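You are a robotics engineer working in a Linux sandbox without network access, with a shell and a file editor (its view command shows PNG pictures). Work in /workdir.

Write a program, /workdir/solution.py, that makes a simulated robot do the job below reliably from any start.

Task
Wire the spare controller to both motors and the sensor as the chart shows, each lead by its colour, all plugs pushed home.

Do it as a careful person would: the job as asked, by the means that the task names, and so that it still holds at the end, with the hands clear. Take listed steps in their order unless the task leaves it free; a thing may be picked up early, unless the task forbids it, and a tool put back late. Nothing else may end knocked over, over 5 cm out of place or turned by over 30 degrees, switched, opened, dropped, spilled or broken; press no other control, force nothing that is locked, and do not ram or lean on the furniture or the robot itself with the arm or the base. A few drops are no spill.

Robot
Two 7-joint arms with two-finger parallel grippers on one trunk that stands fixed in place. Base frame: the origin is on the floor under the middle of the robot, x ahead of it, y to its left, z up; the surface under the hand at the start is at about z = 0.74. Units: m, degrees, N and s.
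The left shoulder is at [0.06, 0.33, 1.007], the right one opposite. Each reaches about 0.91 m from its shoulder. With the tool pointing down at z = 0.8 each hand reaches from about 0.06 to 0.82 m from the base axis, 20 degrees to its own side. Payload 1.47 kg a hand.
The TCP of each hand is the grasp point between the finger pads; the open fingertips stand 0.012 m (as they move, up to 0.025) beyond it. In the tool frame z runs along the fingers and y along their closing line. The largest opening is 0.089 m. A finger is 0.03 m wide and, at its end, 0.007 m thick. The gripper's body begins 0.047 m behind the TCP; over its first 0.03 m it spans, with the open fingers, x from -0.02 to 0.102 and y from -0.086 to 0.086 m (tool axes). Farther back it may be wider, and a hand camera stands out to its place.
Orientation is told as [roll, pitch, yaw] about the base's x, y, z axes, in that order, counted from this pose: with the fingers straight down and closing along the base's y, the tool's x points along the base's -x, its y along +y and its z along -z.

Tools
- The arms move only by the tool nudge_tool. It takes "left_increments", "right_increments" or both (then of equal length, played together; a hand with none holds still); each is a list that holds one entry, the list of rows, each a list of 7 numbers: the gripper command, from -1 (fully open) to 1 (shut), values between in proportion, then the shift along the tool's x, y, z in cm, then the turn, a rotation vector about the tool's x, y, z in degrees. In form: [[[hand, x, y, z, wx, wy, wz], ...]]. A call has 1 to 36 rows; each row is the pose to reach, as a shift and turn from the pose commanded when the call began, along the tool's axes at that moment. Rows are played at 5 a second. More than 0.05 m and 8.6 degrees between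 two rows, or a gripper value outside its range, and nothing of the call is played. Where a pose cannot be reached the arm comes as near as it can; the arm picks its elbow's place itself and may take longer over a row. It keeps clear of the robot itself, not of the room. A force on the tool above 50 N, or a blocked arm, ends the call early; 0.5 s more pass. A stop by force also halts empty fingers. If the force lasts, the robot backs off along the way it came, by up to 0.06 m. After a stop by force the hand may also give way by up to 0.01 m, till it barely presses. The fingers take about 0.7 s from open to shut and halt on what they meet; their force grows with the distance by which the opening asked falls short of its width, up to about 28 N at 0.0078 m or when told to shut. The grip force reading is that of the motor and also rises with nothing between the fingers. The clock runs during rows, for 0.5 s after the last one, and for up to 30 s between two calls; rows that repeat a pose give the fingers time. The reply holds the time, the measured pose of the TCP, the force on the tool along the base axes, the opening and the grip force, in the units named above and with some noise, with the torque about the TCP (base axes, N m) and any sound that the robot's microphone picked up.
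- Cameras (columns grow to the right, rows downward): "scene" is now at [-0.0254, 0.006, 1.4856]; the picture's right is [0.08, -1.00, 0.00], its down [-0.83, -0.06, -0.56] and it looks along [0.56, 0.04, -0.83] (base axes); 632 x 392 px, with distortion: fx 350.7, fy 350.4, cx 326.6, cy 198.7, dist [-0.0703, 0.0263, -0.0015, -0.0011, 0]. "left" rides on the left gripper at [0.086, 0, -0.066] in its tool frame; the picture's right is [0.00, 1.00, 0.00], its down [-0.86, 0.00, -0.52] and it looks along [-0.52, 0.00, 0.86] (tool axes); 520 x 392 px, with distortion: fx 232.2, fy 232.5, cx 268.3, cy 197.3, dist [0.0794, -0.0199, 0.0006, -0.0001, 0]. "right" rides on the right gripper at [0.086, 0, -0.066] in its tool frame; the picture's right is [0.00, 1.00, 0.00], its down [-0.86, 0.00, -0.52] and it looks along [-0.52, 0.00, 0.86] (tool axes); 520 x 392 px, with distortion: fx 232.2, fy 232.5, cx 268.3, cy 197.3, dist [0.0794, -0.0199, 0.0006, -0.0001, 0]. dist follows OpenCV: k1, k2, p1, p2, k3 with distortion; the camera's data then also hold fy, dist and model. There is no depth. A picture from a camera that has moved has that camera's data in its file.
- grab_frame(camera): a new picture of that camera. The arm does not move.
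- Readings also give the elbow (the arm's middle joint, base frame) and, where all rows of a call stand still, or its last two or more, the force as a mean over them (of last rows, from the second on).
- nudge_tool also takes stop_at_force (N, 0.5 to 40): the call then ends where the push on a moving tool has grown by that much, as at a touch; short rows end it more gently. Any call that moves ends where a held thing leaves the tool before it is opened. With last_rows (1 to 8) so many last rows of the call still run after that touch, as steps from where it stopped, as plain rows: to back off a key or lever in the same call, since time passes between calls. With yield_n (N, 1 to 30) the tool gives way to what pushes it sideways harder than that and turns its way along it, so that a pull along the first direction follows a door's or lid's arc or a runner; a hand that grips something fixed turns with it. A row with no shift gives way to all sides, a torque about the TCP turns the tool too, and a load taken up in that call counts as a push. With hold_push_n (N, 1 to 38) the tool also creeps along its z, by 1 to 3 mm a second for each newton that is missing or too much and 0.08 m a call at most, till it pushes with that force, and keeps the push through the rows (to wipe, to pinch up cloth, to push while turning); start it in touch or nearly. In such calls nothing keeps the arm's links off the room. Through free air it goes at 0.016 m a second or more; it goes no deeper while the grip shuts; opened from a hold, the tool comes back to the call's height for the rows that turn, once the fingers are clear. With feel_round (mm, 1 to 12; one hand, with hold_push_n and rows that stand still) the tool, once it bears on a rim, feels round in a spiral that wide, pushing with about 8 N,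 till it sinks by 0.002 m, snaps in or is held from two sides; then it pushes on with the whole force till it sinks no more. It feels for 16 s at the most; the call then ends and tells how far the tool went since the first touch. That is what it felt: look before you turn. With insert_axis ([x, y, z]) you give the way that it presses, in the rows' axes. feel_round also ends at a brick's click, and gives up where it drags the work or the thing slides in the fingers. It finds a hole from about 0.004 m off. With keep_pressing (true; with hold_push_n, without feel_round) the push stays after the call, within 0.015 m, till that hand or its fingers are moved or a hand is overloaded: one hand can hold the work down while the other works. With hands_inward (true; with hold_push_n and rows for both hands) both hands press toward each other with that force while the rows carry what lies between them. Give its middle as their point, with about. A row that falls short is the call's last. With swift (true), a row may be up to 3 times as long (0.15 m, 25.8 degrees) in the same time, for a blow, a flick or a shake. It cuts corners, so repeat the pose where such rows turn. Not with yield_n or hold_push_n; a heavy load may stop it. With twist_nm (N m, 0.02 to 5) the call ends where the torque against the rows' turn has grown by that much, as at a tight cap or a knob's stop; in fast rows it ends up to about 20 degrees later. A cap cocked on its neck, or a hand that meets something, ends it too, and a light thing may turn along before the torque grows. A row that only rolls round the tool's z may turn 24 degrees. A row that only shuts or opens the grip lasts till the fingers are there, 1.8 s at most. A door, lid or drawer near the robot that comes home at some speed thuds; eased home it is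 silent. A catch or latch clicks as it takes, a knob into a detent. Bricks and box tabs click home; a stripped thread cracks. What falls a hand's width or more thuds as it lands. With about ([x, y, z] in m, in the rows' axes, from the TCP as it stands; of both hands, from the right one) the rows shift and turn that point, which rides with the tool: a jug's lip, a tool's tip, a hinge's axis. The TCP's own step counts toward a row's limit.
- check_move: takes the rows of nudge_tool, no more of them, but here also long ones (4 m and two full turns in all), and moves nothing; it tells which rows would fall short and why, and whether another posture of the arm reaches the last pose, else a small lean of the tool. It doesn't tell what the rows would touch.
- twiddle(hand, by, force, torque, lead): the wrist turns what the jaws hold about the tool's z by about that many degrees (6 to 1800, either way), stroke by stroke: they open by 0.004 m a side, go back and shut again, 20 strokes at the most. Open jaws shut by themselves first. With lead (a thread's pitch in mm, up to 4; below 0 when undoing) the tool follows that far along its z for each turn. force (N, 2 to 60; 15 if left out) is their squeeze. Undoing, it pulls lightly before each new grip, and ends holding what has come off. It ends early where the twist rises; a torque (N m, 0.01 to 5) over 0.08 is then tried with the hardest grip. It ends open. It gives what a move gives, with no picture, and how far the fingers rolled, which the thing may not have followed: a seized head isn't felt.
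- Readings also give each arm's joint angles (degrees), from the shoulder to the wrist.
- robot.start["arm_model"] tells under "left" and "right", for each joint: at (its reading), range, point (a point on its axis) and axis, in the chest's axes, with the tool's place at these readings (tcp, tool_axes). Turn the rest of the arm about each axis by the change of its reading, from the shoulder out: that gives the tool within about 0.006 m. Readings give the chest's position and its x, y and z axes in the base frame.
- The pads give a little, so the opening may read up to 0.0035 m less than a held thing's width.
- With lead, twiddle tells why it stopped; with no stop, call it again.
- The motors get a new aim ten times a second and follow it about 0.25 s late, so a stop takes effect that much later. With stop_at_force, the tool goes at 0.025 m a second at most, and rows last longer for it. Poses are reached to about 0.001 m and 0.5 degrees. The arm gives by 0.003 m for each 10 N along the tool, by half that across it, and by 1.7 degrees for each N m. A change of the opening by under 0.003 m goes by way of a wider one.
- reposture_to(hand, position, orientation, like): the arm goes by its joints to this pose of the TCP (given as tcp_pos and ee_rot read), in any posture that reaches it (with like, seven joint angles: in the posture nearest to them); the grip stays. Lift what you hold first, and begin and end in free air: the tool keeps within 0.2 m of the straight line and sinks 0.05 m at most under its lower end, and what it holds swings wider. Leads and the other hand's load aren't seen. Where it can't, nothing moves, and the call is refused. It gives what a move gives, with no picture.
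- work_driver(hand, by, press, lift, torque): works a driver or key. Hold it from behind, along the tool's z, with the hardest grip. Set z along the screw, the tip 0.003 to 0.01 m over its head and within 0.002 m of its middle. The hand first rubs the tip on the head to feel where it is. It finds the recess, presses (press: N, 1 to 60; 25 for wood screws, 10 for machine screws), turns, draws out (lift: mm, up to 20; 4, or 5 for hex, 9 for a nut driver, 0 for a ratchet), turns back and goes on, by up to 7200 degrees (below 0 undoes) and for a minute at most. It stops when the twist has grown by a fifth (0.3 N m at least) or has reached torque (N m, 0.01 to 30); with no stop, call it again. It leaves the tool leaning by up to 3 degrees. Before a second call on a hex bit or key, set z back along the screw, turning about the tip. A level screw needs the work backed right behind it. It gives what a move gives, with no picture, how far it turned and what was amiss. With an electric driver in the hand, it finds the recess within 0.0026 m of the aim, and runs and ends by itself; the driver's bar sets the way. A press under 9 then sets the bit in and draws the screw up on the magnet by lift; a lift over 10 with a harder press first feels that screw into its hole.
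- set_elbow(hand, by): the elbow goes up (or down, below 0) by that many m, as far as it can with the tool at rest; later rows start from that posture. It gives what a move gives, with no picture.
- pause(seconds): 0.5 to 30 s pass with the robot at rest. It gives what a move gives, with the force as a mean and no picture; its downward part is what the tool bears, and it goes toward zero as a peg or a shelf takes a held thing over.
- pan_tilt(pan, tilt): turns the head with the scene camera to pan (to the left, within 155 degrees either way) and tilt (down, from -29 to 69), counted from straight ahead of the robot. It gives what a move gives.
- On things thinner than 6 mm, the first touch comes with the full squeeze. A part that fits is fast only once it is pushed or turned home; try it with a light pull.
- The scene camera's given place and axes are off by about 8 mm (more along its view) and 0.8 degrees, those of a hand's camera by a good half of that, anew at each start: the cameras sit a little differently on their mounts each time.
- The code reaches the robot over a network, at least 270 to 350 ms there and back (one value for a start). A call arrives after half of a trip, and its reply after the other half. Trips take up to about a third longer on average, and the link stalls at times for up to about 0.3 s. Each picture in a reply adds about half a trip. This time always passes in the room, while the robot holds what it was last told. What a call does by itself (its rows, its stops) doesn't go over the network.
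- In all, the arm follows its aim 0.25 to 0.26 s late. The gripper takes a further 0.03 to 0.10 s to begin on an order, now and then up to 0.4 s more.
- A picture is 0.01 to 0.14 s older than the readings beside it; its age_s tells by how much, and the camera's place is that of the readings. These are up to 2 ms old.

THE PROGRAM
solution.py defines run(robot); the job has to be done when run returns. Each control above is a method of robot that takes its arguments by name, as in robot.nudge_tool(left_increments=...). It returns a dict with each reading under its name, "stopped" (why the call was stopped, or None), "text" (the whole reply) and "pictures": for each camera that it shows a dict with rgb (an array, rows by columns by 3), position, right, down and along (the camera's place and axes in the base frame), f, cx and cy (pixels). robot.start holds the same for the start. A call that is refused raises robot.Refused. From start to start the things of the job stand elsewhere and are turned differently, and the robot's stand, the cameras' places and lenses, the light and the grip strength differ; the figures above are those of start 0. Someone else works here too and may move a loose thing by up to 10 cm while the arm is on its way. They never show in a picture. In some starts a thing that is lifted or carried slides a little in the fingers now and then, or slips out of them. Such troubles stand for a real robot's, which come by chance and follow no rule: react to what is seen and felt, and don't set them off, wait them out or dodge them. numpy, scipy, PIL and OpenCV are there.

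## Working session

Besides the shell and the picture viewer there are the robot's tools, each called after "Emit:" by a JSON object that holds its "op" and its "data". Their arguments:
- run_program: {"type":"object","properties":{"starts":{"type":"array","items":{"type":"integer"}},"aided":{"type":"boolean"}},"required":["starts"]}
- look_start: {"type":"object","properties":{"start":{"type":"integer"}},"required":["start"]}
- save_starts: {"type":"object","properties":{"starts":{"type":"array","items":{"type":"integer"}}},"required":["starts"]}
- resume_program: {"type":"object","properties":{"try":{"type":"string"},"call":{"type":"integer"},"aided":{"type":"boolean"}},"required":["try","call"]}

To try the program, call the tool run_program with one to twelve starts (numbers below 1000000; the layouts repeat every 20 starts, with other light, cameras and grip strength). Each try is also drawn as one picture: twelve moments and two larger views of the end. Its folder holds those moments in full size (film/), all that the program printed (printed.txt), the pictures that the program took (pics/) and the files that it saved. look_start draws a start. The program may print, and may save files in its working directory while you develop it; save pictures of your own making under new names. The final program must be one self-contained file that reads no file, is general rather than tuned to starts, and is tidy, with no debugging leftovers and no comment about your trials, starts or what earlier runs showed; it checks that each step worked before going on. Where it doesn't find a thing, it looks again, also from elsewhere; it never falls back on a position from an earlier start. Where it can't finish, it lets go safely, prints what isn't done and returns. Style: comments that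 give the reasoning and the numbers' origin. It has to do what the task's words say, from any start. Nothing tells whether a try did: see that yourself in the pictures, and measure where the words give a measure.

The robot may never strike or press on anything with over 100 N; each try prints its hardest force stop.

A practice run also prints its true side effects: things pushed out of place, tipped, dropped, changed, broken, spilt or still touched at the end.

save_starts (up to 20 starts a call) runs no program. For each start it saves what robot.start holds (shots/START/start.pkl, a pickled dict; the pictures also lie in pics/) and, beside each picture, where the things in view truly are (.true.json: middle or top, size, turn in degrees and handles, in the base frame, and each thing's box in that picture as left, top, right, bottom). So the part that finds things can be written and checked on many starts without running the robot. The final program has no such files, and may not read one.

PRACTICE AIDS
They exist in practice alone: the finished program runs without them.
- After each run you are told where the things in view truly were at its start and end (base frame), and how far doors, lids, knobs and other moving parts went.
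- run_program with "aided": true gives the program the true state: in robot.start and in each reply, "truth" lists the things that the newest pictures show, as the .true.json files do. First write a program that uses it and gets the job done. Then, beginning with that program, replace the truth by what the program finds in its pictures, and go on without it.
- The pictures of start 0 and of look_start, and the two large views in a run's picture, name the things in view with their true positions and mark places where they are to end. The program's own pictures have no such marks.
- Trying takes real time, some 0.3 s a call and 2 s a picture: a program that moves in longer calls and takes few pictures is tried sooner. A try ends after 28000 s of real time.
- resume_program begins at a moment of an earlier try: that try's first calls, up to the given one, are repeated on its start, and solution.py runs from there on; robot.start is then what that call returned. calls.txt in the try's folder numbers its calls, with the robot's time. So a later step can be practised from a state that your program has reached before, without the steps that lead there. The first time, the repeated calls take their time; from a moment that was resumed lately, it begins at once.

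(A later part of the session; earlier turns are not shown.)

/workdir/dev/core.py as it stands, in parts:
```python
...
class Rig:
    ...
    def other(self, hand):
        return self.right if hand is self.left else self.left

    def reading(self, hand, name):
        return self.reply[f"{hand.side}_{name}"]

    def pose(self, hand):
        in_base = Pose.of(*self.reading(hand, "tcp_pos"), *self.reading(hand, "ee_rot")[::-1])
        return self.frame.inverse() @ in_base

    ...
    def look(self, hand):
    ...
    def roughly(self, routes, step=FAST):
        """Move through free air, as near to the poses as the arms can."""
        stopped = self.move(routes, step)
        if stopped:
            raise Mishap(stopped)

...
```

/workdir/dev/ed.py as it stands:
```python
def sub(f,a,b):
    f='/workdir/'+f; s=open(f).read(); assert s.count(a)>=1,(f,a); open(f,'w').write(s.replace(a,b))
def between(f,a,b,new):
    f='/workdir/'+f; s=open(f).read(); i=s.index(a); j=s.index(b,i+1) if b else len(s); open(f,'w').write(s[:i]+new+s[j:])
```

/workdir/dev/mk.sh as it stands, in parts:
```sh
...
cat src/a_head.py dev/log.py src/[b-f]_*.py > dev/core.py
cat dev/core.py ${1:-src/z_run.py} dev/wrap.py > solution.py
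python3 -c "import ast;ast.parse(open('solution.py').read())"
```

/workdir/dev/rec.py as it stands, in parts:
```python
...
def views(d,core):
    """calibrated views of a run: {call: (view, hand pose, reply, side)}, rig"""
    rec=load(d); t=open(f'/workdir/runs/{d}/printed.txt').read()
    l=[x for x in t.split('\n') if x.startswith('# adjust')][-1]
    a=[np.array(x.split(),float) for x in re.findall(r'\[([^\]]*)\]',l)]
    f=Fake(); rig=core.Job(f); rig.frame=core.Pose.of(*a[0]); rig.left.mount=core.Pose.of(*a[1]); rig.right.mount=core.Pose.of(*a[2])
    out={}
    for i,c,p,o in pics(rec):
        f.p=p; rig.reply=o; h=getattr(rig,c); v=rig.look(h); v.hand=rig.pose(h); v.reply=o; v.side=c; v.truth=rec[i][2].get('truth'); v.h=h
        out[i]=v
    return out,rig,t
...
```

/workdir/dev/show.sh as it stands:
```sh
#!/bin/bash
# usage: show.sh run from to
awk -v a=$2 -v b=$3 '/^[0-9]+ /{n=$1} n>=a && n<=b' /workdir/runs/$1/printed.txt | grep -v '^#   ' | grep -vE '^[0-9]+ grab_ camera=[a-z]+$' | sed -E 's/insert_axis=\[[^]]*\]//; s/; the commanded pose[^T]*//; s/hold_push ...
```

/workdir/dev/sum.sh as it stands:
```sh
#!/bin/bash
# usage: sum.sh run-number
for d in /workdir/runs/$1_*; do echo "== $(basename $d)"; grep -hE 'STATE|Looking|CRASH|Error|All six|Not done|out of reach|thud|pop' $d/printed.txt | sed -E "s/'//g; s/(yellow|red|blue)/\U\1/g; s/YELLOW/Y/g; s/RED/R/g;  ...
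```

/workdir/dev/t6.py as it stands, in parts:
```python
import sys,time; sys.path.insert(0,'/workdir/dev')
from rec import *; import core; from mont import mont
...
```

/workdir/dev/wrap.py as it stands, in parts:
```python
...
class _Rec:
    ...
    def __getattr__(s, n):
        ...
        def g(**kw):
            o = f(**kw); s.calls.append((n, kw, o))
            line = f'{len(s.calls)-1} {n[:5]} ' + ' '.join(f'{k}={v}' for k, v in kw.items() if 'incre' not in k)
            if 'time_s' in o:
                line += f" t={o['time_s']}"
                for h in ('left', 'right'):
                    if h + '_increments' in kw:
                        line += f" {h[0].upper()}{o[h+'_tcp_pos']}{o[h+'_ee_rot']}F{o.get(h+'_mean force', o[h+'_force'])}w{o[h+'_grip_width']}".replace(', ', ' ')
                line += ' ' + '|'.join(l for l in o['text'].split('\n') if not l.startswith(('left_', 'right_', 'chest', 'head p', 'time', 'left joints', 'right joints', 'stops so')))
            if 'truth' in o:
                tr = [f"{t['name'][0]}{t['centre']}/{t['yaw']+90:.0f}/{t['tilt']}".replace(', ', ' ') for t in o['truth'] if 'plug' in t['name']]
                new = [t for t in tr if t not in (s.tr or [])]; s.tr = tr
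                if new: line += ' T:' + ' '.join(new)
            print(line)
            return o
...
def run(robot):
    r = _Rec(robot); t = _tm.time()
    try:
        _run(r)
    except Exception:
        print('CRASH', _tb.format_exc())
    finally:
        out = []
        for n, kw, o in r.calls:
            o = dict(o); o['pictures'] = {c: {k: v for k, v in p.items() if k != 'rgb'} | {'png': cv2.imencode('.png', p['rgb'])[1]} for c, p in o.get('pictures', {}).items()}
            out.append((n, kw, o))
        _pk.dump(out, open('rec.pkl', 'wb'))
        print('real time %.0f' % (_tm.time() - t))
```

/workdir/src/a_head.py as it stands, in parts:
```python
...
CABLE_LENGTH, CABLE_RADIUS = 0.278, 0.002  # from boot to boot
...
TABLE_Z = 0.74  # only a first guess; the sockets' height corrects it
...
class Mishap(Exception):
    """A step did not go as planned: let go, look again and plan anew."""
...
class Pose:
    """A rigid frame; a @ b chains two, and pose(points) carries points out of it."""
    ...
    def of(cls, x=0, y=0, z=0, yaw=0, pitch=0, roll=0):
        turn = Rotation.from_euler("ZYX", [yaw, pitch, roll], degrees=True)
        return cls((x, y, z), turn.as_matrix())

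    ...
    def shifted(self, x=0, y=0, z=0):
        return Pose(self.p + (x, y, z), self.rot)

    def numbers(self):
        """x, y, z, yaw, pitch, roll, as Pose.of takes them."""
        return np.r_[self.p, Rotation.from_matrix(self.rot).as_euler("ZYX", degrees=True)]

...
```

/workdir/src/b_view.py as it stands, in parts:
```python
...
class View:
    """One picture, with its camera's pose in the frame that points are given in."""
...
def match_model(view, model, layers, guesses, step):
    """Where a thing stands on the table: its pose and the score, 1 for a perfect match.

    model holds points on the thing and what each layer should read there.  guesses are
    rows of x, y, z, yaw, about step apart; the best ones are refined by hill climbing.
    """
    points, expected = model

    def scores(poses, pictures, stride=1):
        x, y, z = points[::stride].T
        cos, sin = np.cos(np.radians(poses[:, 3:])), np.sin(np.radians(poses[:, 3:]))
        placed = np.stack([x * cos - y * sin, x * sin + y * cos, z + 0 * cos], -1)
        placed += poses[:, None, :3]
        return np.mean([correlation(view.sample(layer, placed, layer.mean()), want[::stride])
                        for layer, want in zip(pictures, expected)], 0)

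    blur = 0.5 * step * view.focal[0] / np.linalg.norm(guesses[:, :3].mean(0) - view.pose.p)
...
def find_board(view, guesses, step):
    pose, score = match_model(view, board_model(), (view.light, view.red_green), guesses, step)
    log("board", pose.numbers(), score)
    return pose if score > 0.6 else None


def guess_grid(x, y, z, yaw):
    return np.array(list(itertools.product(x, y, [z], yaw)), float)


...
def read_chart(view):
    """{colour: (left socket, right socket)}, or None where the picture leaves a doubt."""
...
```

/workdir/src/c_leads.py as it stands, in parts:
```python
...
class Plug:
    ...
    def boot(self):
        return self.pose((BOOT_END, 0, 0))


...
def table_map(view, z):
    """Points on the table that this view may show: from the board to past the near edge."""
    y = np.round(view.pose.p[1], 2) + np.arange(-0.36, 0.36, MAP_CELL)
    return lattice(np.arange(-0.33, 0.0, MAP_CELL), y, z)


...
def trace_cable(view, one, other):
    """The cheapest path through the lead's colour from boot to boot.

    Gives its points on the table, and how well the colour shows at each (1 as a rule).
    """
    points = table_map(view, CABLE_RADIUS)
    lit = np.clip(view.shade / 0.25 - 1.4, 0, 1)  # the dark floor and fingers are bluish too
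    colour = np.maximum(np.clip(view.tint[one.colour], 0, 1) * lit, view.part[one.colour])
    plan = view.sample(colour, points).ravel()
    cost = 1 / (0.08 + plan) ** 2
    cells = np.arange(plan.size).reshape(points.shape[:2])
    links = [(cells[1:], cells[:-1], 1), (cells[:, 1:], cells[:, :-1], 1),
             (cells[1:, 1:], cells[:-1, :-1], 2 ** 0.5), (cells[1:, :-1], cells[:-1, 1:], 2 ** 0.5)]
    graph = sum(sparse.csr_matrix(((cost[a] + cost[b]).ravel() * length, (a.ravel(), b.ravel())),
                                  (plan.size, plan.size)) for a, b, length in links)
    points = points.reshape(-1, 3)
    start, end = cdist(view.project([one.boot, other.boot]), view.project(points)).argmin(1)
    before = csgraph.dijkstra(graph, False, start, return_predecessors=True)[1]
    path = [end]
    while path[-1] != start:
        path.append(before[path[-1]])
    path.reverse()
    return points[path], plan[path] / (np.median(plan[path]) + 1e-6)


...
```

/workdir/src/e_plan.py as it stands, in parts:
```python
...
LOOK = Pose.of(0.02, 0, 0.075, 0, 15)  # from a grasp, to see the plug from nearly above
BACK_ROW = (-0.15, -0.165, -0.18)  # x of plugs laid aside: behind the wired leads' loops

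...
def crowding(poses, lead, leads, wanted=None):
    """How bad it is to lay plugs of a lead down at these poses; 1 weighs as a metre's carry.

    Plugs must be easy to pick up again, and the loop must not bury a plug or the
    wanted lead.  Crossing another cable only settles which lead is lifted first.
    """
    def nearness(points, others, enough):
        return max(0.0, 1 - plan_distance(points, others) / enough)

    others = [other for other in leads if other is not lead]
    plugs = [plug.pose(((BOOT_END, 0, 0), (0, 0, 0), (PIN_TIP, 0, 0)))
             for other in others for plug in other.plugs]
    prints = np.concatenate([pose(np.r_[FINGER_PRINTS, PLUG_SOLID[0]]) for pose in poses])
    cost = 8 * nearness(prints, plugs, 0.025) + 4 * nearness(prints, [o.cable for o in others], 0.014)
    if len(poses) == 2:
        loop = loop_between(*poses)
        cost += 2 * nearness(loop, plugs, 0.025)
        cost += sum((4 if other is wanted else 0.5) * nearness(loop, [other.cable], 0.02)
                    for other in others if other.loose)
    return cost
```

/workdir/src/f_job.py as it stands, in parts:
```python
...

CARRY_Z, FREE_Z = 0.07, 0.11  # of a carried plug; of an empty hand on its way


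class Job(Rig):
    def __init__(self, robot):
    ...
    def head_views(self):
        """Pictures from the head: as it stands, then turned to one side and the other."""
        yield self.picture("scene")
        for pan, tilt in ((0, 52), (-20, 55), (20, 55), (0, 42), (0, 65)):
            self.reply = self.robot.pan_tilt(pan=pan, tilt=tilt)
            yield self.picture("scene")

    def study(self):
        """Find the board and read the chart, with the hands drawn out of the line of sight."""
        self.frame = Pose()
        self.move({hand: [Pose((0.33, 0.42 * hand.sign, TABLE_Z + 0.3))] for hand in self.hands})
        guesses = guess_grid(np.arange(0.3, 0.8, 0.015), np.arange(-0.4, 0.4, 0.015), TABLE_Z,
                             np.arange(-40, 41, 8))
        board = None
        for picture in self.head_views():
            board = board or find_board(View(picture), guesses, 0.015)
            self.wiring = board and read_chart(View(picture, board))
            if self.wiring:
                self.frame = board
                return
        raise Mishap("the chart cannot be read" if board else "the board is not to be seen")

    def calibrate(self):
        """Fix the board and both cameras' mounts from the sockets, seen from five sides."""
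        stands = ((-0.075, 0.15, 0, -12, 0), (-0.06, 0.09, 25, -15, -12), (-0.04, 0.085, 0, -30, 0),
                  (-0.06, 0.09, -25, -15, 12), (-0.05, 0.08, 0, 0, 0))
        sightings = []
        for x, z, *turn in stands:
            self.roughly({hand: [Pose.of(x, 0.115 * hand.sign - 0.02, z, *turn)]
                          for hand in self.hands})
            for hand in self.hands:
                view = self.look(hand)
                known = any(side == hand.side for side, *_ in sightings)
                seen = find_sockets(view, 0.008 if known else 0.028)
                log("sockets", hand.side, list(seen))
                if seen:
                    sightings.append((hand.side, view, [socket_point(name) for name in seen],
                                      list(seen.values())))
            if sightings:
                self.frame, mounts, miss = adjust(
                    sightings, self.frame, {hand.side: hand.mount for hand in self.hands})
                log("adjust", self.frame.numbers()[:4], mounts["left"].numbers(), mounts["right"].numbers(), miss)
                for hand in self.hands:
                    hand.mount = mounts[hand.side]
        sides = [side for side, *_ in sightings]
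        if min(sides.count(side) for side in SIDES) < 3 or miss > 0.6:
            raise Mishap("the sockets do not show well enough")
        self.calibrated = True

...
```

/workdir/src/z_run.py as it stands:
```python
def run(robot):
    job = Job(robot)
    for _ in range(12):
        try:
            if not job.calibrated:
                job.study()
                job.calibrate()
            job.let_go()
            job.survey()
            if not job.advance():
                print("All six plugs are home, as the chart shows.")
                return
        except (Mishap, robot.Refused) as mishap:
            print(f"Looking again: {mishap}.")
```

```bash
cd /workdir; cat > /tmp/e.py <<'EOF'
import sys; sys.path.insert(0,'/workdir/dev')
from ed import *
J='src/f_job.py'
between(J,'    def study(','    def calibrate(','''    def unfold(self):
        """Draw the hands out of the head's line of sight, each wrist ready to reach inward."""
        self.frame = Pose()
        sides = {hand: Pose((0.33, 0.42 * hand.sign, TABLE_Z + 0.3)) for hand in self.hands}
        self.roughly({hand: [self.pose(hand).shifted(z=side.p[2] - self.pose(hand).p[2]), side]
                      for hand, side in sides.items()})
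        for hand, side in sides.items():
            if self.reading(hand, "joint angles")[-1] > 0:
                self.reply = self.robot.reposture_to(hand=hand.side, position=side.p.tolist(),
                                                     orientation=[0, 0, 50 * hand.sign], like=POSTURE)

    def study(self):
        """Find the board and read the chart."""
        guesses = guess_grid(np.arange(0.3, 0.8, 0.015), np.arange(-0.4, 0.4, 0.015), TABLE_Z,
                             np.arange(-40, 41, 8))
        board = None
        for picture in self.head_views():
            board = board or find_board(View(picture), guesses, 0.015)
            self.wiring = board and read_chart(View(picture, board))
            if self.wiring:
                self.frame = board
                return
        raise Mishap("the chart cannot be read" if board else "the board is not to be seen")

    def close_in(self):
        """The head may be 5 cm off: find the board from the hands before they come near it."""
        near = np.arange(-0.08, 0.081, 0.008)
        for x in (-0.03, -0.07, 0.01):
            self.roughly({hand: [Pose.of(x, 0.09 * hand.sign - 0.03, 0.23, 0, -15)]
                          for hand in self.hands})
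            boards = [find_board(self.look(hand), guess_grid(near, near, 0, (-4, 0, 4)), 0.008)
                      for hand in self.hands]
            if all(boards) and np.linalg.norm(boards[0].p - boards[1].p) < 0.04:
                self.frame = self.frame @ Pose.of(*np.mean([board.numbers() for board in boards], 0))
                return
        raise Mishap("the hands do not see the board")

''')
sub(J,'CARRY_Z, FREE_Z = 0.07, 0.11  # of a carried plug; of an empty hand on its way\n','''CARRY_Z, FREE_Z = 0.07, 0.11  # of a carried plug; of an empty hand on its way
# With the last joint at its other end, reaching inward swings the elbow into the trunk.
POSTURE = [0, -30, -15, 130, -8, 80, -140]
''')
sub('src/z_run.py','''                job.study()
''','''                job.unfold()
                job.study()
                job.close_in()
''')
sub('src/b_view.py','''    points, expected = model
''','''    points, expected = model
    layers = [np.where(view.unhidden > 0, layer, layer.mean()) for layer in layers]
''')
sub('src/e_plan.py','BACK_ROW = (-0.15, -0.165, -0.18)','BACK_ROW = (-0.17, -0.185, -0.2)')
sub('src/e_plan.py','(4 if other is wanted else 0.5)','(4 if other is wanted else 1)')
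sub('src/c_leads.py','''    points = table_map(view, CABLE_RADIUS)
''','''    points = table_map(view, (one.boot[2] + other.boot[2]) / 2 - 0.0045)  # it sags from the boots
''')
open('/workdir/dev/log.py','w').write('''import builtins as _bi
_LOG = [None]
def print(*a):
    _bi.print(*a)
    if _LOG[0]: _bi.print(*a, file=_LOG[0], flush=True)
def _say(*a):
    _bi.print(*a, file=_LOG[0], flush=True)
def log(*a):
    with np.printoptions(precision=4,suppress=True,linewidth=200):
        _say('#',*[f'{x:.4g}' if isinstance(x,(float,np.floating)) else x for x in a])


''')
sub('dev/wrap.py','            print(line)','            _say(line)')
sub('dev/wrap.py',"    r = _Rec(robot); t = _tm.time()","    r = _Rec(robot); t = _tm.time(); _LOG[0] = open('log.txt', 'w')")
sub('dev/rec.py',"t=open(f'/workdir/runs/{d}/printed.txt').read()","import os; f=f'/workdir/runs/{d}/log.txt'; t=open(f if os.path.exists(f) else f.replace('log.','printed.')).read()")
sub('dev/show.sh','printed.txt','log.txt'); sub('dev/sum.sh','printed.txt','log.txt')
EOF
python3 /tmp/e.py; for d in runs/008* runs/009*; do cp $d/printed.txt $d/log.txt; done; bash dev/mk.sh; python3 dev/t6.py 009_start21 009_start24 009_start36 | cut -c1-100
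```

```text
# yellow left [ 0.8612  1.0234  0.2823  0.9267  0.5335 -6.8602] 0.006282 0.9259 1.056
# yellow right [ 0.2173  0.9062  0.9629 -0.0495  0.9416 -5.9842] 0.006963 0.922 0.4168
# blue right [ 0.8203  0.2095 -0.1751 -0.5674 -0.1085 -2.6255] 0.005825 0.9374 0.4224
# blue left [ 0.6202  0.8411  0.1831  0.8345 -0.923   0.7445] 0.006183 0.9465 0.3952
# red right [ 0.4232 -0.2191 -0.3458 -0.1627  0.4188 -1.2147] 0.005654 0.9414 0.2807
# red left [ 0.2437  0.826   0.5493 -0.0857  0.3279  1.4729] 0.006549 0.9523 0.3815
# blue left [ 0.3791  1.0544 -0.1822 -0.1615 -0.7376 -1.3925] 0.005818 0.9456 0.4662
# blue right [ 1.2447 -0.0167 -1.5545  0.0015 -0.4698 -0.1347] 0.005446 0.9394 0.3601
# yellow left [ 0.8016  0.4041 -0.0743  0.9171  1.8355 -0.2566] 0.005926 0.9336 0.4617
# yellow right [  1.2256   0.5124  -0.3672  -0.3745  -0.1153 -10.7991] 0.005633 0.9185 0.8249
# blue right [ 0.1718  0.2446  0.094   0.1201 -0.3074 -2.3335] 0.006094 0.9371 0.3575
# blue left [ 0.8243  1.1528 -0.292   0.2704 -0.4533 -2.4011] 0.005708 0.9417 0.4781
# red right [ 0.5438  1.1908  0.2435 -0.6245  1.0114  0.0616] 0.006543 0.9441 0.3669
# red left [ 1.4837  1.2534  0.3296  0.2374 -0.2109  1.2145] 0.00663 0.9489 0.3882
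# blue right [ 1.1716  0.4776  0.331  -1.0143  0.8789 -2.9214] 0.006631 0.9338 0.4506
# blue left [ 0.8424  1.1694  0.4905  0.3647 -0.522   0.9524] 0.006791 0.9378 0.3816
# red right [ 0.8313  0.4041  0.69   -0.706   1.2841 -2.4145] 0.00699 0.9417 0.3818
# red left [1.0192 1.5479 0.4924 1.1227 0.1138 3.8134] 0.006792 0.9496 0.4628
# blue left [ 2.0578  0.4818 -1.3806 -0.4698 -0.2547 -3.5549] 0.005954 0.932 0.4568
# blue right [0.4626 1.0684 0.3947 0.167  0.4961 0.6427] 0.006695 0.931 0.4382
# yellow left [ 1.214   0.8725  0.0673  1.1708 -0.2848  9.8502] 0.006367 0.9399 0.5163
# yellow right [ 1.4599  0.4067  0.1927 -0.5358  0.6828 -9.8203] 0.006493 0.9243 0.5809
# blue left [ 2.2349  1.4347 -0.4092 -0.3704 -1.1324 -3.8684] 0.005891 0.9332 0.4517
# blue right [ 1.479   0.3144  0.0887 -1.024  -0.3762 -2.8259] 0.006389 0.9395 0.4382
# red right [ 0.57   -0.8223 -0.7602 -0.3351  1.3482 -0.3274] 0.00654 0.9415 0.3901
# red left [ 1.0168 -0.4749  0.542   0.3422  1.1314  2.0726] 0.006842 0.9445 0.4704
# blue right [ 1.7258 -1.1129 -0.2481 -0.0592  0.0676  3.1903] 0.006052 0.9428 0.7056
# blue left [ 1.3992 -0.8804  0.0116  0.6744  0.2225  0.3477] 0.006312 0.9386 0.4906
# red right [ 0.7006 -1.0928  0.0752 -0.4721  0.868  -0.6848] 0.006375 0.9421 0.4273
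# red left [ 1.393  -0.3757 -0.1261  0.0563 -0.8772 -3.3625] 0.006174 0.949 0.4851
# blue left [ 1.4743 -0.8635 -0.3954 -0.1869 -0.8609  0.3434] 0.005905 0.9401 0.5552
# blue right [ 1.5663 -1.0531 -0.3467 -0.0626 -0.3776  0.3811] 0.005953 0.9425 0.5136
# yellow left [ 1.5282 -1.1389 -0.456  -0.6188  0.5547 -8.5686] 0.005844 0.9395 0.497
# yellow right [ 1.9566 -0.4807 -0.8882 -0.451   0.098  -9.8836] 0.005412 0.9212 0.5969
# blue right [ 1.6835 -0.4362 -0.3504  0.4176 -0.1462  1.9782] 0.00595 0.9394 0.5121
# blue left [ 1.7488 -0.4172 -0.2579  0.6113 -0.737   0.3645] 0.006042 0.9392 0.5059
```

Emit:
{"op": "run_program", "data": {"starts": [29,33,22,23,26,27,28,30,31,32,34,35], "aided": true}}

```text
start 29: the program ran to its end; ended at 411 s after 230 calls; force stops 0; side effects: none; picture: runs/010_start29/film.png
truly, at the start (base frame, m): yellow lead middle [0.256, -0.223, 0.743]; yellow plug middle [0.361, -0.213, 0.746], turned -120.0 degrees; yellow plug middle [0.302, -0.318, 0.746], turned -120.0 degrees; red lead middle [0.22, -0.099, 0.743]; red plug middle [0.266, -0.005, 0.746], turned -61.0 degrees; red plug middle [0.324, -0.109, 0.747], turned -61.0 degrees; blue lead middle [0.322, -0.085, 0.743]; blue plug middle [0.407, -0.023, 0.746], turned -89.0 degrees; blue plug middle [0.41, -0.143, 0.746], turned -89.0 degrees; wiring chart middle [0.691, -0.2, 0.873], turned -98.0 degrees
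truly, at the end (base frame, m): yellow lead middle [0.368, -0.002, 0.771]; yellow plug middle [0.448, 0.085, 0.779], turned -90.0 degrees; yellow plug middle [0.448, -0.089, 0.779], turned -90.0 degrees; red lead middle [0.373, -0.11, 0.768]; red plug middle [0.448, -0.013, 0.779], turned -89.0 degrees; red plug middle [0.448, -0.209, 0.778], turned -92.0 degrees; blue lead middle [0.367, -0.208, 0.77]; blue plug middle [0.448, -0.127, 0.779], turned -90.0 degrees; blue plug middle [0.448, -0.29, 0.779], turned -90.0 degrees; wiring chart middle [0.691, -0.2, 0.873], turned -98.0 degrees; blue thumb nut middle [0.467, 0.335, 0.747], turned -90.0 degrees; counterweight disc middle [0.552, 0.331, 0.744], turned -90.0 degrees
All six plugs are home, as the chart shows.
real time 634

start 33: the program ran to its end; ended at 349 s after 194 calls; force stops 0; side effects: none; picture: runs/010_start33/film.png
truly, at the start (base frame, m): yellow lead middle [0.328, -0.113, 0.744]; yellow plug middle [0.425, -0.073, 0.747], turned -104.0 degrees; yellow plug middle [0.4, -0.19, 0.746], turned -102.0 degrees; red lead middle [0.387, -0.054, 0.744]; red plug middle [0.424, 0.043, 0.747], turned -57.0 degrees; red plug middle [0.494, -0.056, 0.746], turned -56.0 degrees; blue lead middle [0.392, 0.051, 0.743]; blue plug middle [0.481, 0.107, 0.746], turned -92.0 degrees; blue plug middle [0.477, -0.013, 0.746], turned -92.0 degrees
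truly, at the end (base frame, m): yellow lead middle [0.468, 0.048, 0.772]; yellow plug middle [0.548, 0.135, 0.779], turned -90.0 degrees; yellow plug middle [0.548, -0.039, 0.779], turned -90.0 degrees; red lead middle [0.473, -0.061, 0.771]; red plug middle [0.548, 0.037, 0.779], turned -90.0 degrees; red plug middle [0.548, -0.16, 0.779], turned -90.0 degrees; blue lead middle [0.467, -0.158, 0.768]; blue plug middle [0.548, -0.077, 0.779], turned -90.0 degrees; blue plug middle [0.548, -0.24, 0.779], turned -90.0 degrees; wiring chart middle [0.832, -0.051, 0.873], turned -85.0 degrees; blue thumb nut middle [0.567, 0.385, 0.747], turned -90.0 degrees; counterweight disc middle [0.652, 0.381, 0.744], turned -90.0 degrees
All six plugs are home, as the chart shows.
real time 441

start 22: the program ran to its end; ended at 372 s after 204 calls; force stops 0; side effects: none; picture: runs/010_start22/film.png
truly, at the start (base frame, m): yellow lead middle [0.367, -0.159, 0.743]; yellow plug middle [0.453, -0.1, 0.746], turned -90.0 degrees; yellow plug middle [0.453, -0.22, 0.746], turned -90.0 degrees; red lead middle [0.412, 0.19, 0.743]; red plug middle [0.508, 0.232, 0.746], turned -101.0 degrees; red plug middle [0.485, 0.114, 0.746], turned -101.0 degrees; blue lead middle [0.388, 0.022, 0.743]; blue plug middle [0.486, 0.061, 0.746], turned -103.0 degrees; blue plug middle [0.459, -0.056, 0.746], turned -103.0 degrees; blue thumb nut middle [0.567, 0.435, 0.747], turned -90.0 degrees
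truly, at the end (base frame, m): yellow lead middle [0.468, 0.098, 0.771]; yellow plug middle [0.548, 0.185, 0.779], turned -90.0 degrees; yellow plug middle [0.548, 0.011, 0.779], turned -90.0 degrees; red lead middle [0.509, -0.033, 0.772]; red plug middle [0.548, 0.086, 0.778], turned -85.0 degrees; red plug middle [0.548, -0.109, 0.778], turned -93.0 degrees; blue lead middle [0.467, -0.108, 0.77]; blue plug middle [0.548, -0.027, 0.779], turned -90.0 degrees; blue plug middle [0.548, -0.19, 0.779], turned -90.0 degrees; wiring chart middle [0.821, -0.055, 0.873], turned -81.0 degrees; blue thumb nut middle [0.567, 0.435, 0.747], turned -90.0 degrees; counterweight disc middle [0.652, 0.431, 0.744], turned -90.0 degrees
Looking again: the right hand does not reach its place.
Looking again: the right hand does not reach its place.
Looking again: the right hand does not reach its place.
All six plugs are home, as the chart shows.
real time 485

start 23: the program ran to its end; ended at 324 s after 174 calls; force stops 0; side effects: none; picture: runs/010_start23/film.png
truly, at the start (base frame, m): yellow lead middle [0.311, -0.181, 0.743]; yellow plug middle [0.374, -0.096, 0.746], turned -71.0 degrees; yellow plug middle [0.412, -0.21, 0.746], turned -71.0 degrees; red lead middle [0.261, 0.134, 0.743]; red plug middle [0.322, 0.22, 0.746], turned -70.0 degrees; red plug middle [0.363, 0.108, 0.746], turned -70.0 degrees; blue lead middle [0.289, -0.005, 0.743]; blue plug middle [0.371, 0.061, 0.746], turned -86.0 degrees; blue plug middle [0.38, -0.058, 0.746], turned -86.0 degrees; wiring chart middle [0.748, 0.034, 0.873], turned -108.0 degrees
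truly, at the end (base frame, m): yellow lead middle [0.211, -0.179, 0.743]; yellow plug middle [0.293, -0.094, 0.746], turned -78.0 degrees; yellow plug middle [0.294, -0.265, 0.746], turned -103.0 degrees; red lead middle [0.371, 0.048, 0.754]; red plug middle [0.447, 0.087, 0.776], turned -90.0 degrees; red plug middle [0.382, 0.102, 0.746], turned 15.0 degrees; blue lead middle [0.367, -0.108, 0.77]; blue plug middle [0.448, -0.027, 0.779], turned -90.0 degrees; blue plug middle [0.448, -0.19, 0.779], turned -90.0 degrees; wiring chart middle [0.748, 0.034, 0.873], turned -108.0 degrees; blue thumb nut middle [0.467, 0.435, 0.747], turned -90.0 degrees; counterweight disc middle [0.552, 0.431, 0.744], turned -90.0 degrees
Looking again: the right hand does not reach its place.
Looking again: the right hand does not reach its place.
Looking again: the right hand does not reach its place.
Looking again: the fingers meet something at the red plug.
Looking again: the fingers meet something at the red plug.
Looking again: the left hand cannot get at the red plug.
Looking again: no hand gets at a red plug.
Looking again: no hand gets at a red plug.
Looking again: no hand gets at a red plug.
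real time 404

start 26: the program ran to its end; ended at 266 s after 151 calls; force stops 0; side effects: none; picture: runs/010_start26/film.png
truly, at the start (base frame, m): yellow lead middle [0.344, -0.189, 0.743]; yellow plug middle [0.447, -0.169, 0.746], turned -114.0 degrees; yellow plug middle [0.398, -0.279, 0.746], turned -114.0 degrees; red lead middle [0.355, 0.082, 0.743]; red plug middle [0.407, 0.174, 0.746], turned -64.0 degrees; red plug middle [0.46, 0.066, 0.746], turned -64.0 degrees; blue lead middle [0.329, -0.056, 0.743]; blue plug middle [0.424, -0.01, 0.746], turned -99.0 degrees; blue plug middle [0.405, -0.129, 0.746], turned -99.0 degrees; wiring chart middle [0.751, -0.157, 0.873], turned -104.0 degrees; blue thumb nut middle [0.517, 0.385, 0.747], turned -90.0 degrees
truly, at the end (base frame, m): yellow lead middle [0.259, -0.24, 0.743]; yellow plug middle [0.341, -0.153, 0.746], turned -76.0 degrees; yellow plug middle [0.343, -0.323, 0.746], turned -100.0 degrees; red lead middle [0.418, 0.007, 0.756]; red plug middle [0.498, 0.037, 0.779], turned -90.0 degrees; red plug middle [0.46, 0.057, 0.746], turned -12.0 degrees; blue lead middle [0.417, -0.158, 0.77]; blue plug middle [0.498, -0.077, 0.779], turned -90.0 degrees; blue plug middle [0.498, -0.24, 0.779], turned -90.0 degrees; wiring chart middle [0.751, -0.157, 0.873], turned -104.0 degrees; blue thumb nut middle [0.517, 0.385, 0.747], turned -90.0 degrees; counterweight disc middle [0.602, 0.381, 0.744], turned -90.0 degrees
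Looking again: the right hand does not reach its place.
Looking again: the right hand does not reach its place.
Looking again: the right hand does not reach its place.
Looking again: no hand gets at a red plug.
Looking again: no hand gets at a red plug.
Looking again: no hand gets at a red plug.
Looking again: no hand gets at a red plug.
Looking again: no hand gets at a red plug.
Looking again: no hand gets at a red plug.
real time 339

start 27: the program ran to its end; ended at 308 s after 179 calls; force stops 0; side effects: none; picture: runs/010_start27/film.png
truly, at the start (base frame, m): yellow lead middle [0.351, -0.054, 0.743]; yellow plug middle [0.456, -0.05, 0.746], turned -122.0 degrees; yellow plug middle [0.392, -0.151, 0.746], turned -122.0 degrees; red lead middle [0.416, 0.263, 0.743]; red plug middle [0.518, 0.29, 0.746], turned -110.0 degrees; red plug middle [0.477, 0.177, 0.746], turned -110.0 degrees; blue lead middle [0.383, 0.081, 0.743]; blue plug middle [0.478, 0.126, 0.746], turned -99.0 degrees; blue plug middle [0.459, 0.008, 0.746], turned -99.0 degrees
truly, at the end (base frame, m): yellow lead middle [0.468, 0.148, 0.771]; yellow plug middle [0.548, 0.235, 0.779], turned -90.0 degrees; yellow plug middle [0.548, 0.061, 0.779], turned -90.0 degrees; red lead middle [0.473, 0.039, 0.769]; red plug middle [0.548, 0.137, 0.778], turned -89.0 degrees; red plug middle [0.548, -0.059, 0.778], turned -91.0 degrees; blue lead middle [0.467, -0.058, 0.769]; blue plug middle [0.548, 0.023, 0.779], turned -90.0 degrees; blue plug middle [0.548, -0.14, 0.778], turned -90.0 degrees; wiring chart middle [0.812, 0.064, 0.873], turned -90.0 degrees; blue thumb nut middle [0.567, 0.485, 0.747], turned -90.0 degrees; counterweight disc middle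 [0.652, 0.481, 0.744], turned -90.0 degrees
All six plugs are home, as the chart shows.
real time 393

start 28: the program ran to its end; ended at 298 s after 178 calls; force stops 0; side effects: none; picture: runs/010_start28/film.png
truly, at the start (base frame, m): yellow lead middle [0.301, -0.149, 0.743]; yellow plug middle [0.35, -0.057, 0.746], turned -63.0 degrees; yellow plug middle [0.405, -0.163, 0.746], turned -63.0 degrees; red lead middle [0.296, 0.285, 0.743]; red plug middle [0.388, 0.336, 0.746], turned -96.0 degrees; red plug middle [0.375, 0.217, 0.746], turned -96.0 degrees; blue lead middle [0.295, 0.077, 0.743]; blue plug middle [0.359, 0.161, 0.746], turned -72.0 degrees; blue plug middle [0.395, 0.046, 0.746], turned -72.0 degrees; blue thumb nut middle [0.467, 0.535, 0.747], turned -90.0 degrees; wiring chart middle [0.742, 0.087, 0.873], turned -86.0 degrees; counterweight disc middle [0.552, 0.531, 0.744], turned -90.0 degrees; ballast block middle [0.462, 0.6, 0.755], turned -93.0 degrees; contest ball middle [0.647, 0.575, 0.77], turned 90.0 degrees; counterweight disc middle [0.552, 0.603, 0.744], turned -90.0 degrees
truly, at the end (base frame, m): yellow lead middle [0.368, 0.198, 0.77]; yellow plug middle [0.448, 0.285, 0.779], turned -90.0 degrees; yellow plug middle [0.448, 0.111, 0.779], turned -90.0 degrees; red lead middle [0.373, 0.089, 0.769]; red plug middle [0.448, 0.187, 0.778], turned -90.0 degrees; red plug middle [0.448, -0.01, 0.779], turned -90.0 degrees; blue lead middle [0.367, -0.008, 0.77]; blue plug middle [0.448, 0.073, 0.779], turned -90.0 degrees; blue plug middle [0.448, -0.09, 0.779], turned -90.0 degrees; wiring chart middle [0.742, 0.087, 0.873], turned -86.0 degrees; blue thumb nut middle [0.467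, 0.535, 0.747], turned -90.0 degrees; counterweight disc middle [0.552, 0.531, 0.744], turned -90.0 degrees
All six plugs are home, as the chart shows.
real time 384

start 30: the program ran to its end; ended at 295 s after 175 calls; force stops 0; side effects: none; picture: runs/010_start30/film.png
truly, at the start (base frame, m): yellow lead middle [0.277, -0.169, 0.743]; yellow plug middle [0.364, -0.11, 0.746], turned -90.0 degrees; yellow plug middle [0.364, -0.23, 0.746], turned -90.0 degrees; red lead middle [0.281, 0.19, 0.743]; red plug middle [0.385, 0.204, 0.746], turned -117.0 degrees; red plug middle [0.331, 0.097, 0.746], turned -117.0 degrees; blue lead middle [0.298, -0.02, 0.743]; blue plug middle [0.379, 0.046, 0.746], turned -85.0 degrees; blue plug middle [0.389, -0.073, 0.746], turned -85.0 degrees; blue thumb nut middle [0.467, 0.435, 0.747], turned -90.0 degrees; wiring chart middle [0.727, -0.047, 0.873], turned -79.0 degrees; counterweight disc middle [0.552, 0.431, 0.744], turned -90.0 degrees; ballast block middle [0.462, 0.5, 0.755], turned -93.0 degrees
truly, at the end (base frame, m): yellow lead middle [0.368, 0.098, 0.771]; yellow plug middle [0.448, 0.185, 0.779], turned -90.0 degrees; yellow plug middle [0.448, 0.011, 0.779], turned -90.0 degrees; red lead middle [0.373, -0.011, 0.769]; red plug middle [0.448, 0.087, 0.778], turned -89.0 degrees; red plug middle [0.448, -0.11, 0.778], turned -91.0 degrees; blue lead middle [0.367, -0.108, 0.77]; blue plug middle [0.448, -0.027, 0.779], turned -90.0 degrees; blue plug middle [0.448, -0.19, 0.779], turned -90.0 degrees; wiring chart middle [0.727, -0.047, 0.873], turned -79.0 degrees; blue thumb nut middle [0.467, 0.435, 0.747], turned -90.0 degrees; counterweight disc middle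 [0.552, 0.431, 0.744], turned -90.0 degrees
All six plugs are home, as the chart shows.
real time 398

start 31: the program ran to its end; ended at 389 s after 210 calls; force stops 0; side effects: none; picture: runs/010_start31/film.png
truly, at the start (base frame, m): yellow lead middle [0.322, -0.119, 0.743]; yellow plug middle [0.427, -0.11, 0.746], turned -120.0 degrees; yellow plug middle [0.367, -0.214, 0.746], turned -120.0 degrees; red lead middle [0.369, 0.122, 0.744]; red plug middle [0.395, 0.224, 0.746], turned -51.0 degrees; red plug middle [0.478, 0.125, 0.746], turned -54.0 degrees; blue lead middle [0.362, 0.109, 0.743]; blue plug middle [0.456, 0.156, 0.746], turned -98.0 degrees; blue plug middle [0.439, 0.038, 0.746], turned -97.0 degrees; blue thumb nut middle [0.517, 0.435, 0.747], turned -90.0 degrees; counterweight disc middle [0.602, 0.431, 0.744], turned -90.0 degrees; wiring chart middle [0.793, 0.001, 0.873], turned -88.0 degrees; ballast block middle [0.512, 0.5, 0.755], turned -93.0 degrees
truly, at the end (base frame, m): yellow lead middle [0.419, 0.098, 0.767]; yellow plug middle [0.498, 0.185, 0.778], turned -90.0 degrees; yellow plug middle [0.498, 0.011, 0.778], turned -90.0 degrees; red lead middle [0.423, -0.011, 0.771]; red plug middle [0.498, 0.087, 0.779], turned -90.0 degrees; red plug middle [0.498, -0.11, 0.779], turned -90.0 degrees; blue lead middle [0.417, -0.108, 0.771]; blue plug middle [0.498, -0.027, 0.779], turned -90.0 degrees; blue plug middle [0.498, -0.19, 0.779], turned -90.0 degrees; wiring chart middle [0.793, 0.001, 0.873], turned -88.0 degrees; blue thumb nut middle [0.517, 0.435, 0.747], turned -90.0 degrees; counterweight disc middle [0.602, 0.431, 0.744], turned -90.0 degrees
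All six plugs are home, as the chart shows.
real time 473

start 32: the program ran to its end; ended at 290 s after 177 calls; force stops 0; side effects: none; picture: runs/010_start32/film.png
truly, at the start (base frame, m): yellow lead middle [0.296, -0.138, 0.744]; yellow plug middle [0.355, -0.051, 0.747], turned -68.0 degrees; yellow plug middle [0.398, -0.164, 0.746], turned -70.0 degrees; red lead middle [0.307, 0.151, 0.743]; red plug middle [0.397, 0.205, 0.746], turned -94.0 degrees; red plug middle [0.389, 0.085, 0.746], turned -94.0 degrees; blue lead middle [0.325, -0.043, 0.743]; blue plug middle [0.41, 0.017, 0.746], turned -90.0 degrees; blue plug middle [0.412, -0.103, 0.746], turned -89.0 degrees; blue thumb nut middle [0.467, 0.385, 0.747], turned -90.0 degrees; counterweight disc middle [0.552, 0.381, 0.744], turned -90.0 degrees; ballast block middle [0.462, 0.45, 0.755], turned -93.0 degrees; wiring chart middle [0.713, -0.101, 0.873], turned -86.0 degrees; contest ball middle [0.647, 0.425, 0.77], turned 90.0 degrees; counterweight disc middle [0.552, 0.453, 0.744], turned -90.0 degrees
truly, at the end (base frame, m): yellow lead middle [0.368, 0.048, 0.771]; yellow plug middle [0.448, 0.135, 0.779], turned -90.0 degrees; yellow plug middle [0.448, -0.039, 0.779], turned -90.0 degrees; red lead middle [0.373, -0.061, 0.77]; red plug middle [0.448, 0.037, 0.779], turned -90.0 degrees; red plug middle [0.448, -0.16, 0.778], turned -90.0 degrees; blue lead middle [0.367, -0.159, 0.767]; blue plug middle [0.448, -0.077, 0.779], turned -90.0 degrees; blue plug middle [0.448, -0.24, 0.779], turned -90.0 degrees; wiring chart middle [0.713, -0.101, 0.873], turned -86.0 degrees; blue thumb nut middle [0.467, 0.385, 0.747], turned -90.0 degrees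; counterweight disc middle [0.552, 0.381, 0.744], turned -90.0 degrees
All six plugs are home, as the chart shows.
real time 363

start 34: the program ran to its end; ended at 312 s after 175 calls; force stops 0; side effects: none; picture: runs/010_start34/film.png
truly, at the start (base frame, m): yellow lead middle [0.312, -0.183, 0.743]; yellow plug middle [0.381, -0.104, 0.746], turned -76.0 degrees; yellow plug middle [0.41, -0.221, 0.746], turned -76.0 degrees; red lead middle [0.249, 0.114, 0.743]; red plug middle [0.296, 0.208, 0.746], turned -61.0 degrees; red plug middle [0.354, 0.103, 0.746], turned -61.0 degrees; blue lead middle [0.314, -0.008, 0.743]; blue plug middle [0.4, 0.052, 0.746], turned -90.0 degrees; blue plug middle [0.401, -0.068, 0.746], turned -89.0 degrees; wiring chart middle [0.709, -0.01, 0.873], turned -83.0 degrees; blue thumb nut middle [0.467, 0.435, 0.747], turned -90.0 degrees; counterweight disc middle [0.552, 0.431, 0.744], turned -90.0 degrees; ballast block middle [0.462, 0.5, 0.755], turned -93.0 degrees
truly, at the end (base frame, m): yellow lead middle [0.209, -0.183, 0.743]; yellow plug middle [0.291, -0.097, 0.746], turned -77.0 degrees; yellow plug middle [0.293, -0.266, 0.746], turned -101.0 degrees; red lead middle [0.367, 0.048, 0.752]; red plug middle [0.447, 0.087, 0.776], turned -90.0 degrees; red plug middle [0.392, 0.095, 0.746], turned 2.0 degrees; blue lead middle [0.367, -0.109, 0.769]; blue plug middle [0.448, -0.027, 0.779], turned -90.0 degrees; blue plug middle [0.448, -0.19, 0.779], turned -90.0 degrees; wiring chart middle [0.709, -0.01, 0.873], turned -83.0 degrees; blue thumb nut middle [0.467, 0.435, 0.747], turned -90.0 degrees; counterweight disc middle [0.552, 0.431, 0.744], turned -90.0 degrees
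Looking again: the right hand does not reach its place.
Looking again: the right hand does not reach its place.
Looking again: the right hand does not reach its place.
Looking again: the fingers meet something at the red plug.
Looking again: the fingers meet something at the red plug.
Looking again: the left hand cannot get at the red plug.
Looking again: no hand gets at a red plug.
Looking again: no hand gets at a red plug.
Looking again: no hand gets at a red plug.
real time 398

start 35: the program ran to its end; ended at 454 s after 237 calls; force stops 0; side effects: none; picture: runs/010_start35/film.png
truly, at the start (base frame, m): yellow lead middle [0.328, -0.159, 0.744]; yellow plug middle [0.376, -0.065, 0.747], turned -62.0 degrees; yellow plug middle [0.432, -0.171, 0.746], turned -62.0 degrees; red lead middle [0.38, 0.161, 0.743]; red plug middle [0.47, 0.215, 0.746], turned -94.0 degrees; red plug middle [0.462, 0.095, 0.746], turned -94.0 degrees; blue lead middle [0.346, -0.041, 0.743]; blue plug middle [0.44, 0.006, 0.746], turned -98.0 degrees; blue plug middle [0.423, -0.112, 0.746], turned -98.0 degrees
truly, at the end (base frame, m): yellow lead middle [0.417, 0.048, 0.767]; yellow plug middle [0.498, 0.135, 0.778], turned -90.0 degrees; yellow plug middle [0.495, -0.039, 0.778], turned -90.0 degrees; red lead middle [0.476, -0.07, 0.782]; red plug middle [0.498, 0.035, 0.778], turned -84.0 degrees; red plug middle [0.498, -0.159, 0.778], turned -135.0 degrees; blue lead middle [0.417, -0.159, 0.767]; blue plug middle [0.498, -0.077, 0.778], turned -89.0 degrees; blue plug middle [0.498, -0.24, 0.779], turned -90.0 degrees; wiring chart middle [0.778, 0.009, 0.873], turned -81.0 degrees; blue thumb nut middle [0.517, 0.385, 0.747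], turned -90.0 degrees; counterweight disc middle [0.602, 0.381, 0.744], turned -90.0 degrees
Looking again: the right hand does not reach its place.
Looking again: the right hand does not reach its place.
Looking again: the right hand does not reach its place.
Looking again: the red plug does not go into CATCH.
All six plugs are home, as the chart shows.
real time 557
```

```bash
cd /workdir; for s in 22 23 26 34 35; do n=$(grep -B1 -m1 'Looking again' runs/010_start$s/log.txt | head -1 | cut -d' ' -f1); echo == $s $n; bash dev/show.sh 010_start$s $((n-4)) $((n-2)) 230 | grep -v STATE; done; grep -h '# board' runs/010_start{29,33,22,23}/log.txt; grep -h -m1 '# adjust' runs/010_start{29,33,22,23}/log.txt | cut -c1-50
```

```text
== 22 55
51 t=86.3 L[0.463 0.3825 0.9392][0.0 0.2 0.0]F[0.3 0.0 0.3]w0.024 
52 t=88.4 R[0.4993 0.0731 0.8695][0.0 16.0 -9.4]F[-0.2 -0.2 -0.6]w0.0242 right hand out of reach, approached as far as the arm can: row 6 (row 6: joint 1 at its end (1 is at the shoulder); short by 0.011 m and 0.0 degrees)
53 t=89.5 R[0.4997 0.0735 0.8684][-0.1 15.8 -9.4]F[0.5 0.1 0.4]w0.0242 right hand out of reach, approached as far as the arm can: row 1 (row 1: joint 1 at its end (1 is at the shoulder); short by 0.022 m and 1.0 degrees)
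== 23 98
94 t=162.1 L[0.362 0.3812 0.9391][0.2 0.2 0.2]F[-0.1 -0.7 0.2]w0.0239 
95 t=164.6 R[0.3755 0.0944 0.8592][-0.1 15.0 18.3]F[0.1 -0.2 0.3]w0.0241 right hand out of reach, approached as far as the arm can: row 7 (row 7: joint 1 at its end (1 is at the shoulder); short by 0.022 m and 2.0 degrees)
96 t=165.6 R[0.3764 0.094 0.8585][-0.1 15.0 18.3]F[-0.1 0.5 0.1]w0.0241 right hand out of reach, approached as far as the arm can: row 1 (row 1: joint 1 at its end (1 is at the shoulder); short by 0.024 m and 2.0 degrees)
== 26 94
90 t=156.2 L[0.4114 0.3417 0.9394][-0.3 0.1 -0.1]F[-0.1 -0.5 -0.4]w0.0241 
91 t=158.6 R[0.468 0.057 0.8563][0.2 14.8 24.7]F[0.2 -0.1 -0.1]w0.0239 right hand out of reach, approached as far as the arm can: row 7 (row 7: joint 1 at its end (1 is at the shoulder); short by 0.015 m and 2.0 degrees)
92 t=159.7 R[0.4681 0.0569 0.8558][0.2 14.8 24.7]F[-0.8 -0.3 -0.2]w0.0239 right hand out of reach, approached as far as the arm can: row 1 (row 1: joint 1 at its end (1 is at the shoulder); short by 0.018 m and 1.0 degrees)
== 34 97
93 t=156.2 L[0.3601 0.3816 0.9389][0.0 -0.1 0.0]F[0.5 -0.2 -0.8]w0.0237 
94 t=158.6 R[0.3677 0.0879 0.8601][0.1 15.3 25.9]F[-0.2 -0.5 0.7]w0.024 right hand out of reach, approached as far as the arm can: row 7 (row 7: joint 1 at its end (1 is at the shoulder); short by 0.025 m and 3.0 degrees)
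95 t=159.5 R[0.3687 0.0875 0.8593][0.1 15.2 25.9]F[1.0 0.2 0.2]w0.024 right hand out of reach, approached as far as the arm can: row 1 (row 1: joint 1 at its end (1 is at the shoulder); short by 0.029 m and 3.0 degrees)
== 35 96
92 t=162.1 L[0.4137 0.3655 0.939][-0.3 0.1 -0.1]F[-0.5 0.5 0.6]w0.0239 
93 t=164.7 R[0.4723 0.0844 0.8519][-0.1 15.4 -4.3]F[-0.4 0.0 0.1]w0.024 right hand out of reach, approached as far as the arm can: row 7 (row 7: joint 1 at its end (1 is at the shoulder); short by 0.012 m and 0.0 degrees)
94 t=165.8 R[0.4726 0.0871 0.847][0.1 14.9 -4.2]F[-0.7 -0.1 -0.4]w0.024 right hand out of reach, approached as far as the arm can: row 1 (row 1: joint 1 at its end (1 is at the shoulder); short by 0.009 m and 0.0 degrees)
# board [ 0.4744 -0.07    0.74    0.8438  0.      0.    ] 0.9359
# board [-0.0128 -0.0055  0.     -1.125   0.      0.    ] 0.7997
# board [-0.0115  0.0017  0.     -0.6     0.      0.    ] 0.8149
# board [ 0.5939 -0.0316  0.74    1.5469  0.      0.    ] 0.9338
# board [-0.0333  0.0102  0.     -1.35    0.      0.    ] 0.8275
# board [-0.0283  0.0117  0.     -1.2     0.      0.    ] 0.7995
# board [0.5695 0.0411 0.74   0.5625 0.     0.    ] 0.9426
# board [-0.0078 -0.0163  0.     -0.675   0.      0.    ] 0.82
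# board [-0.0093 -0.0085  0.     -0.675   0.      0.    ] 0.8475
# board [0.4613 0.0313 0.74   0.5625 0.     0.    ] 0.9304
# board [ 0.0027 -0.003   0.     -0.6     0.      0.    ] 0.841
# board [ 0.001 -0.005  0.    -0.375  0.     0.   ] 0.8573
# adjust [ 0.4598 -0.0704  0.7407 -0.1009] [ 0.002
# adjust [ 0.5611 -0.0197  0.7404  0.1384] [ 0.001
# adjust [ 0.5612  0.0285  0.7384 -0.3018] [ 0.003
# adjust [ 0.465   0.0283  0.7369 -0.0621] [ 0.000
```

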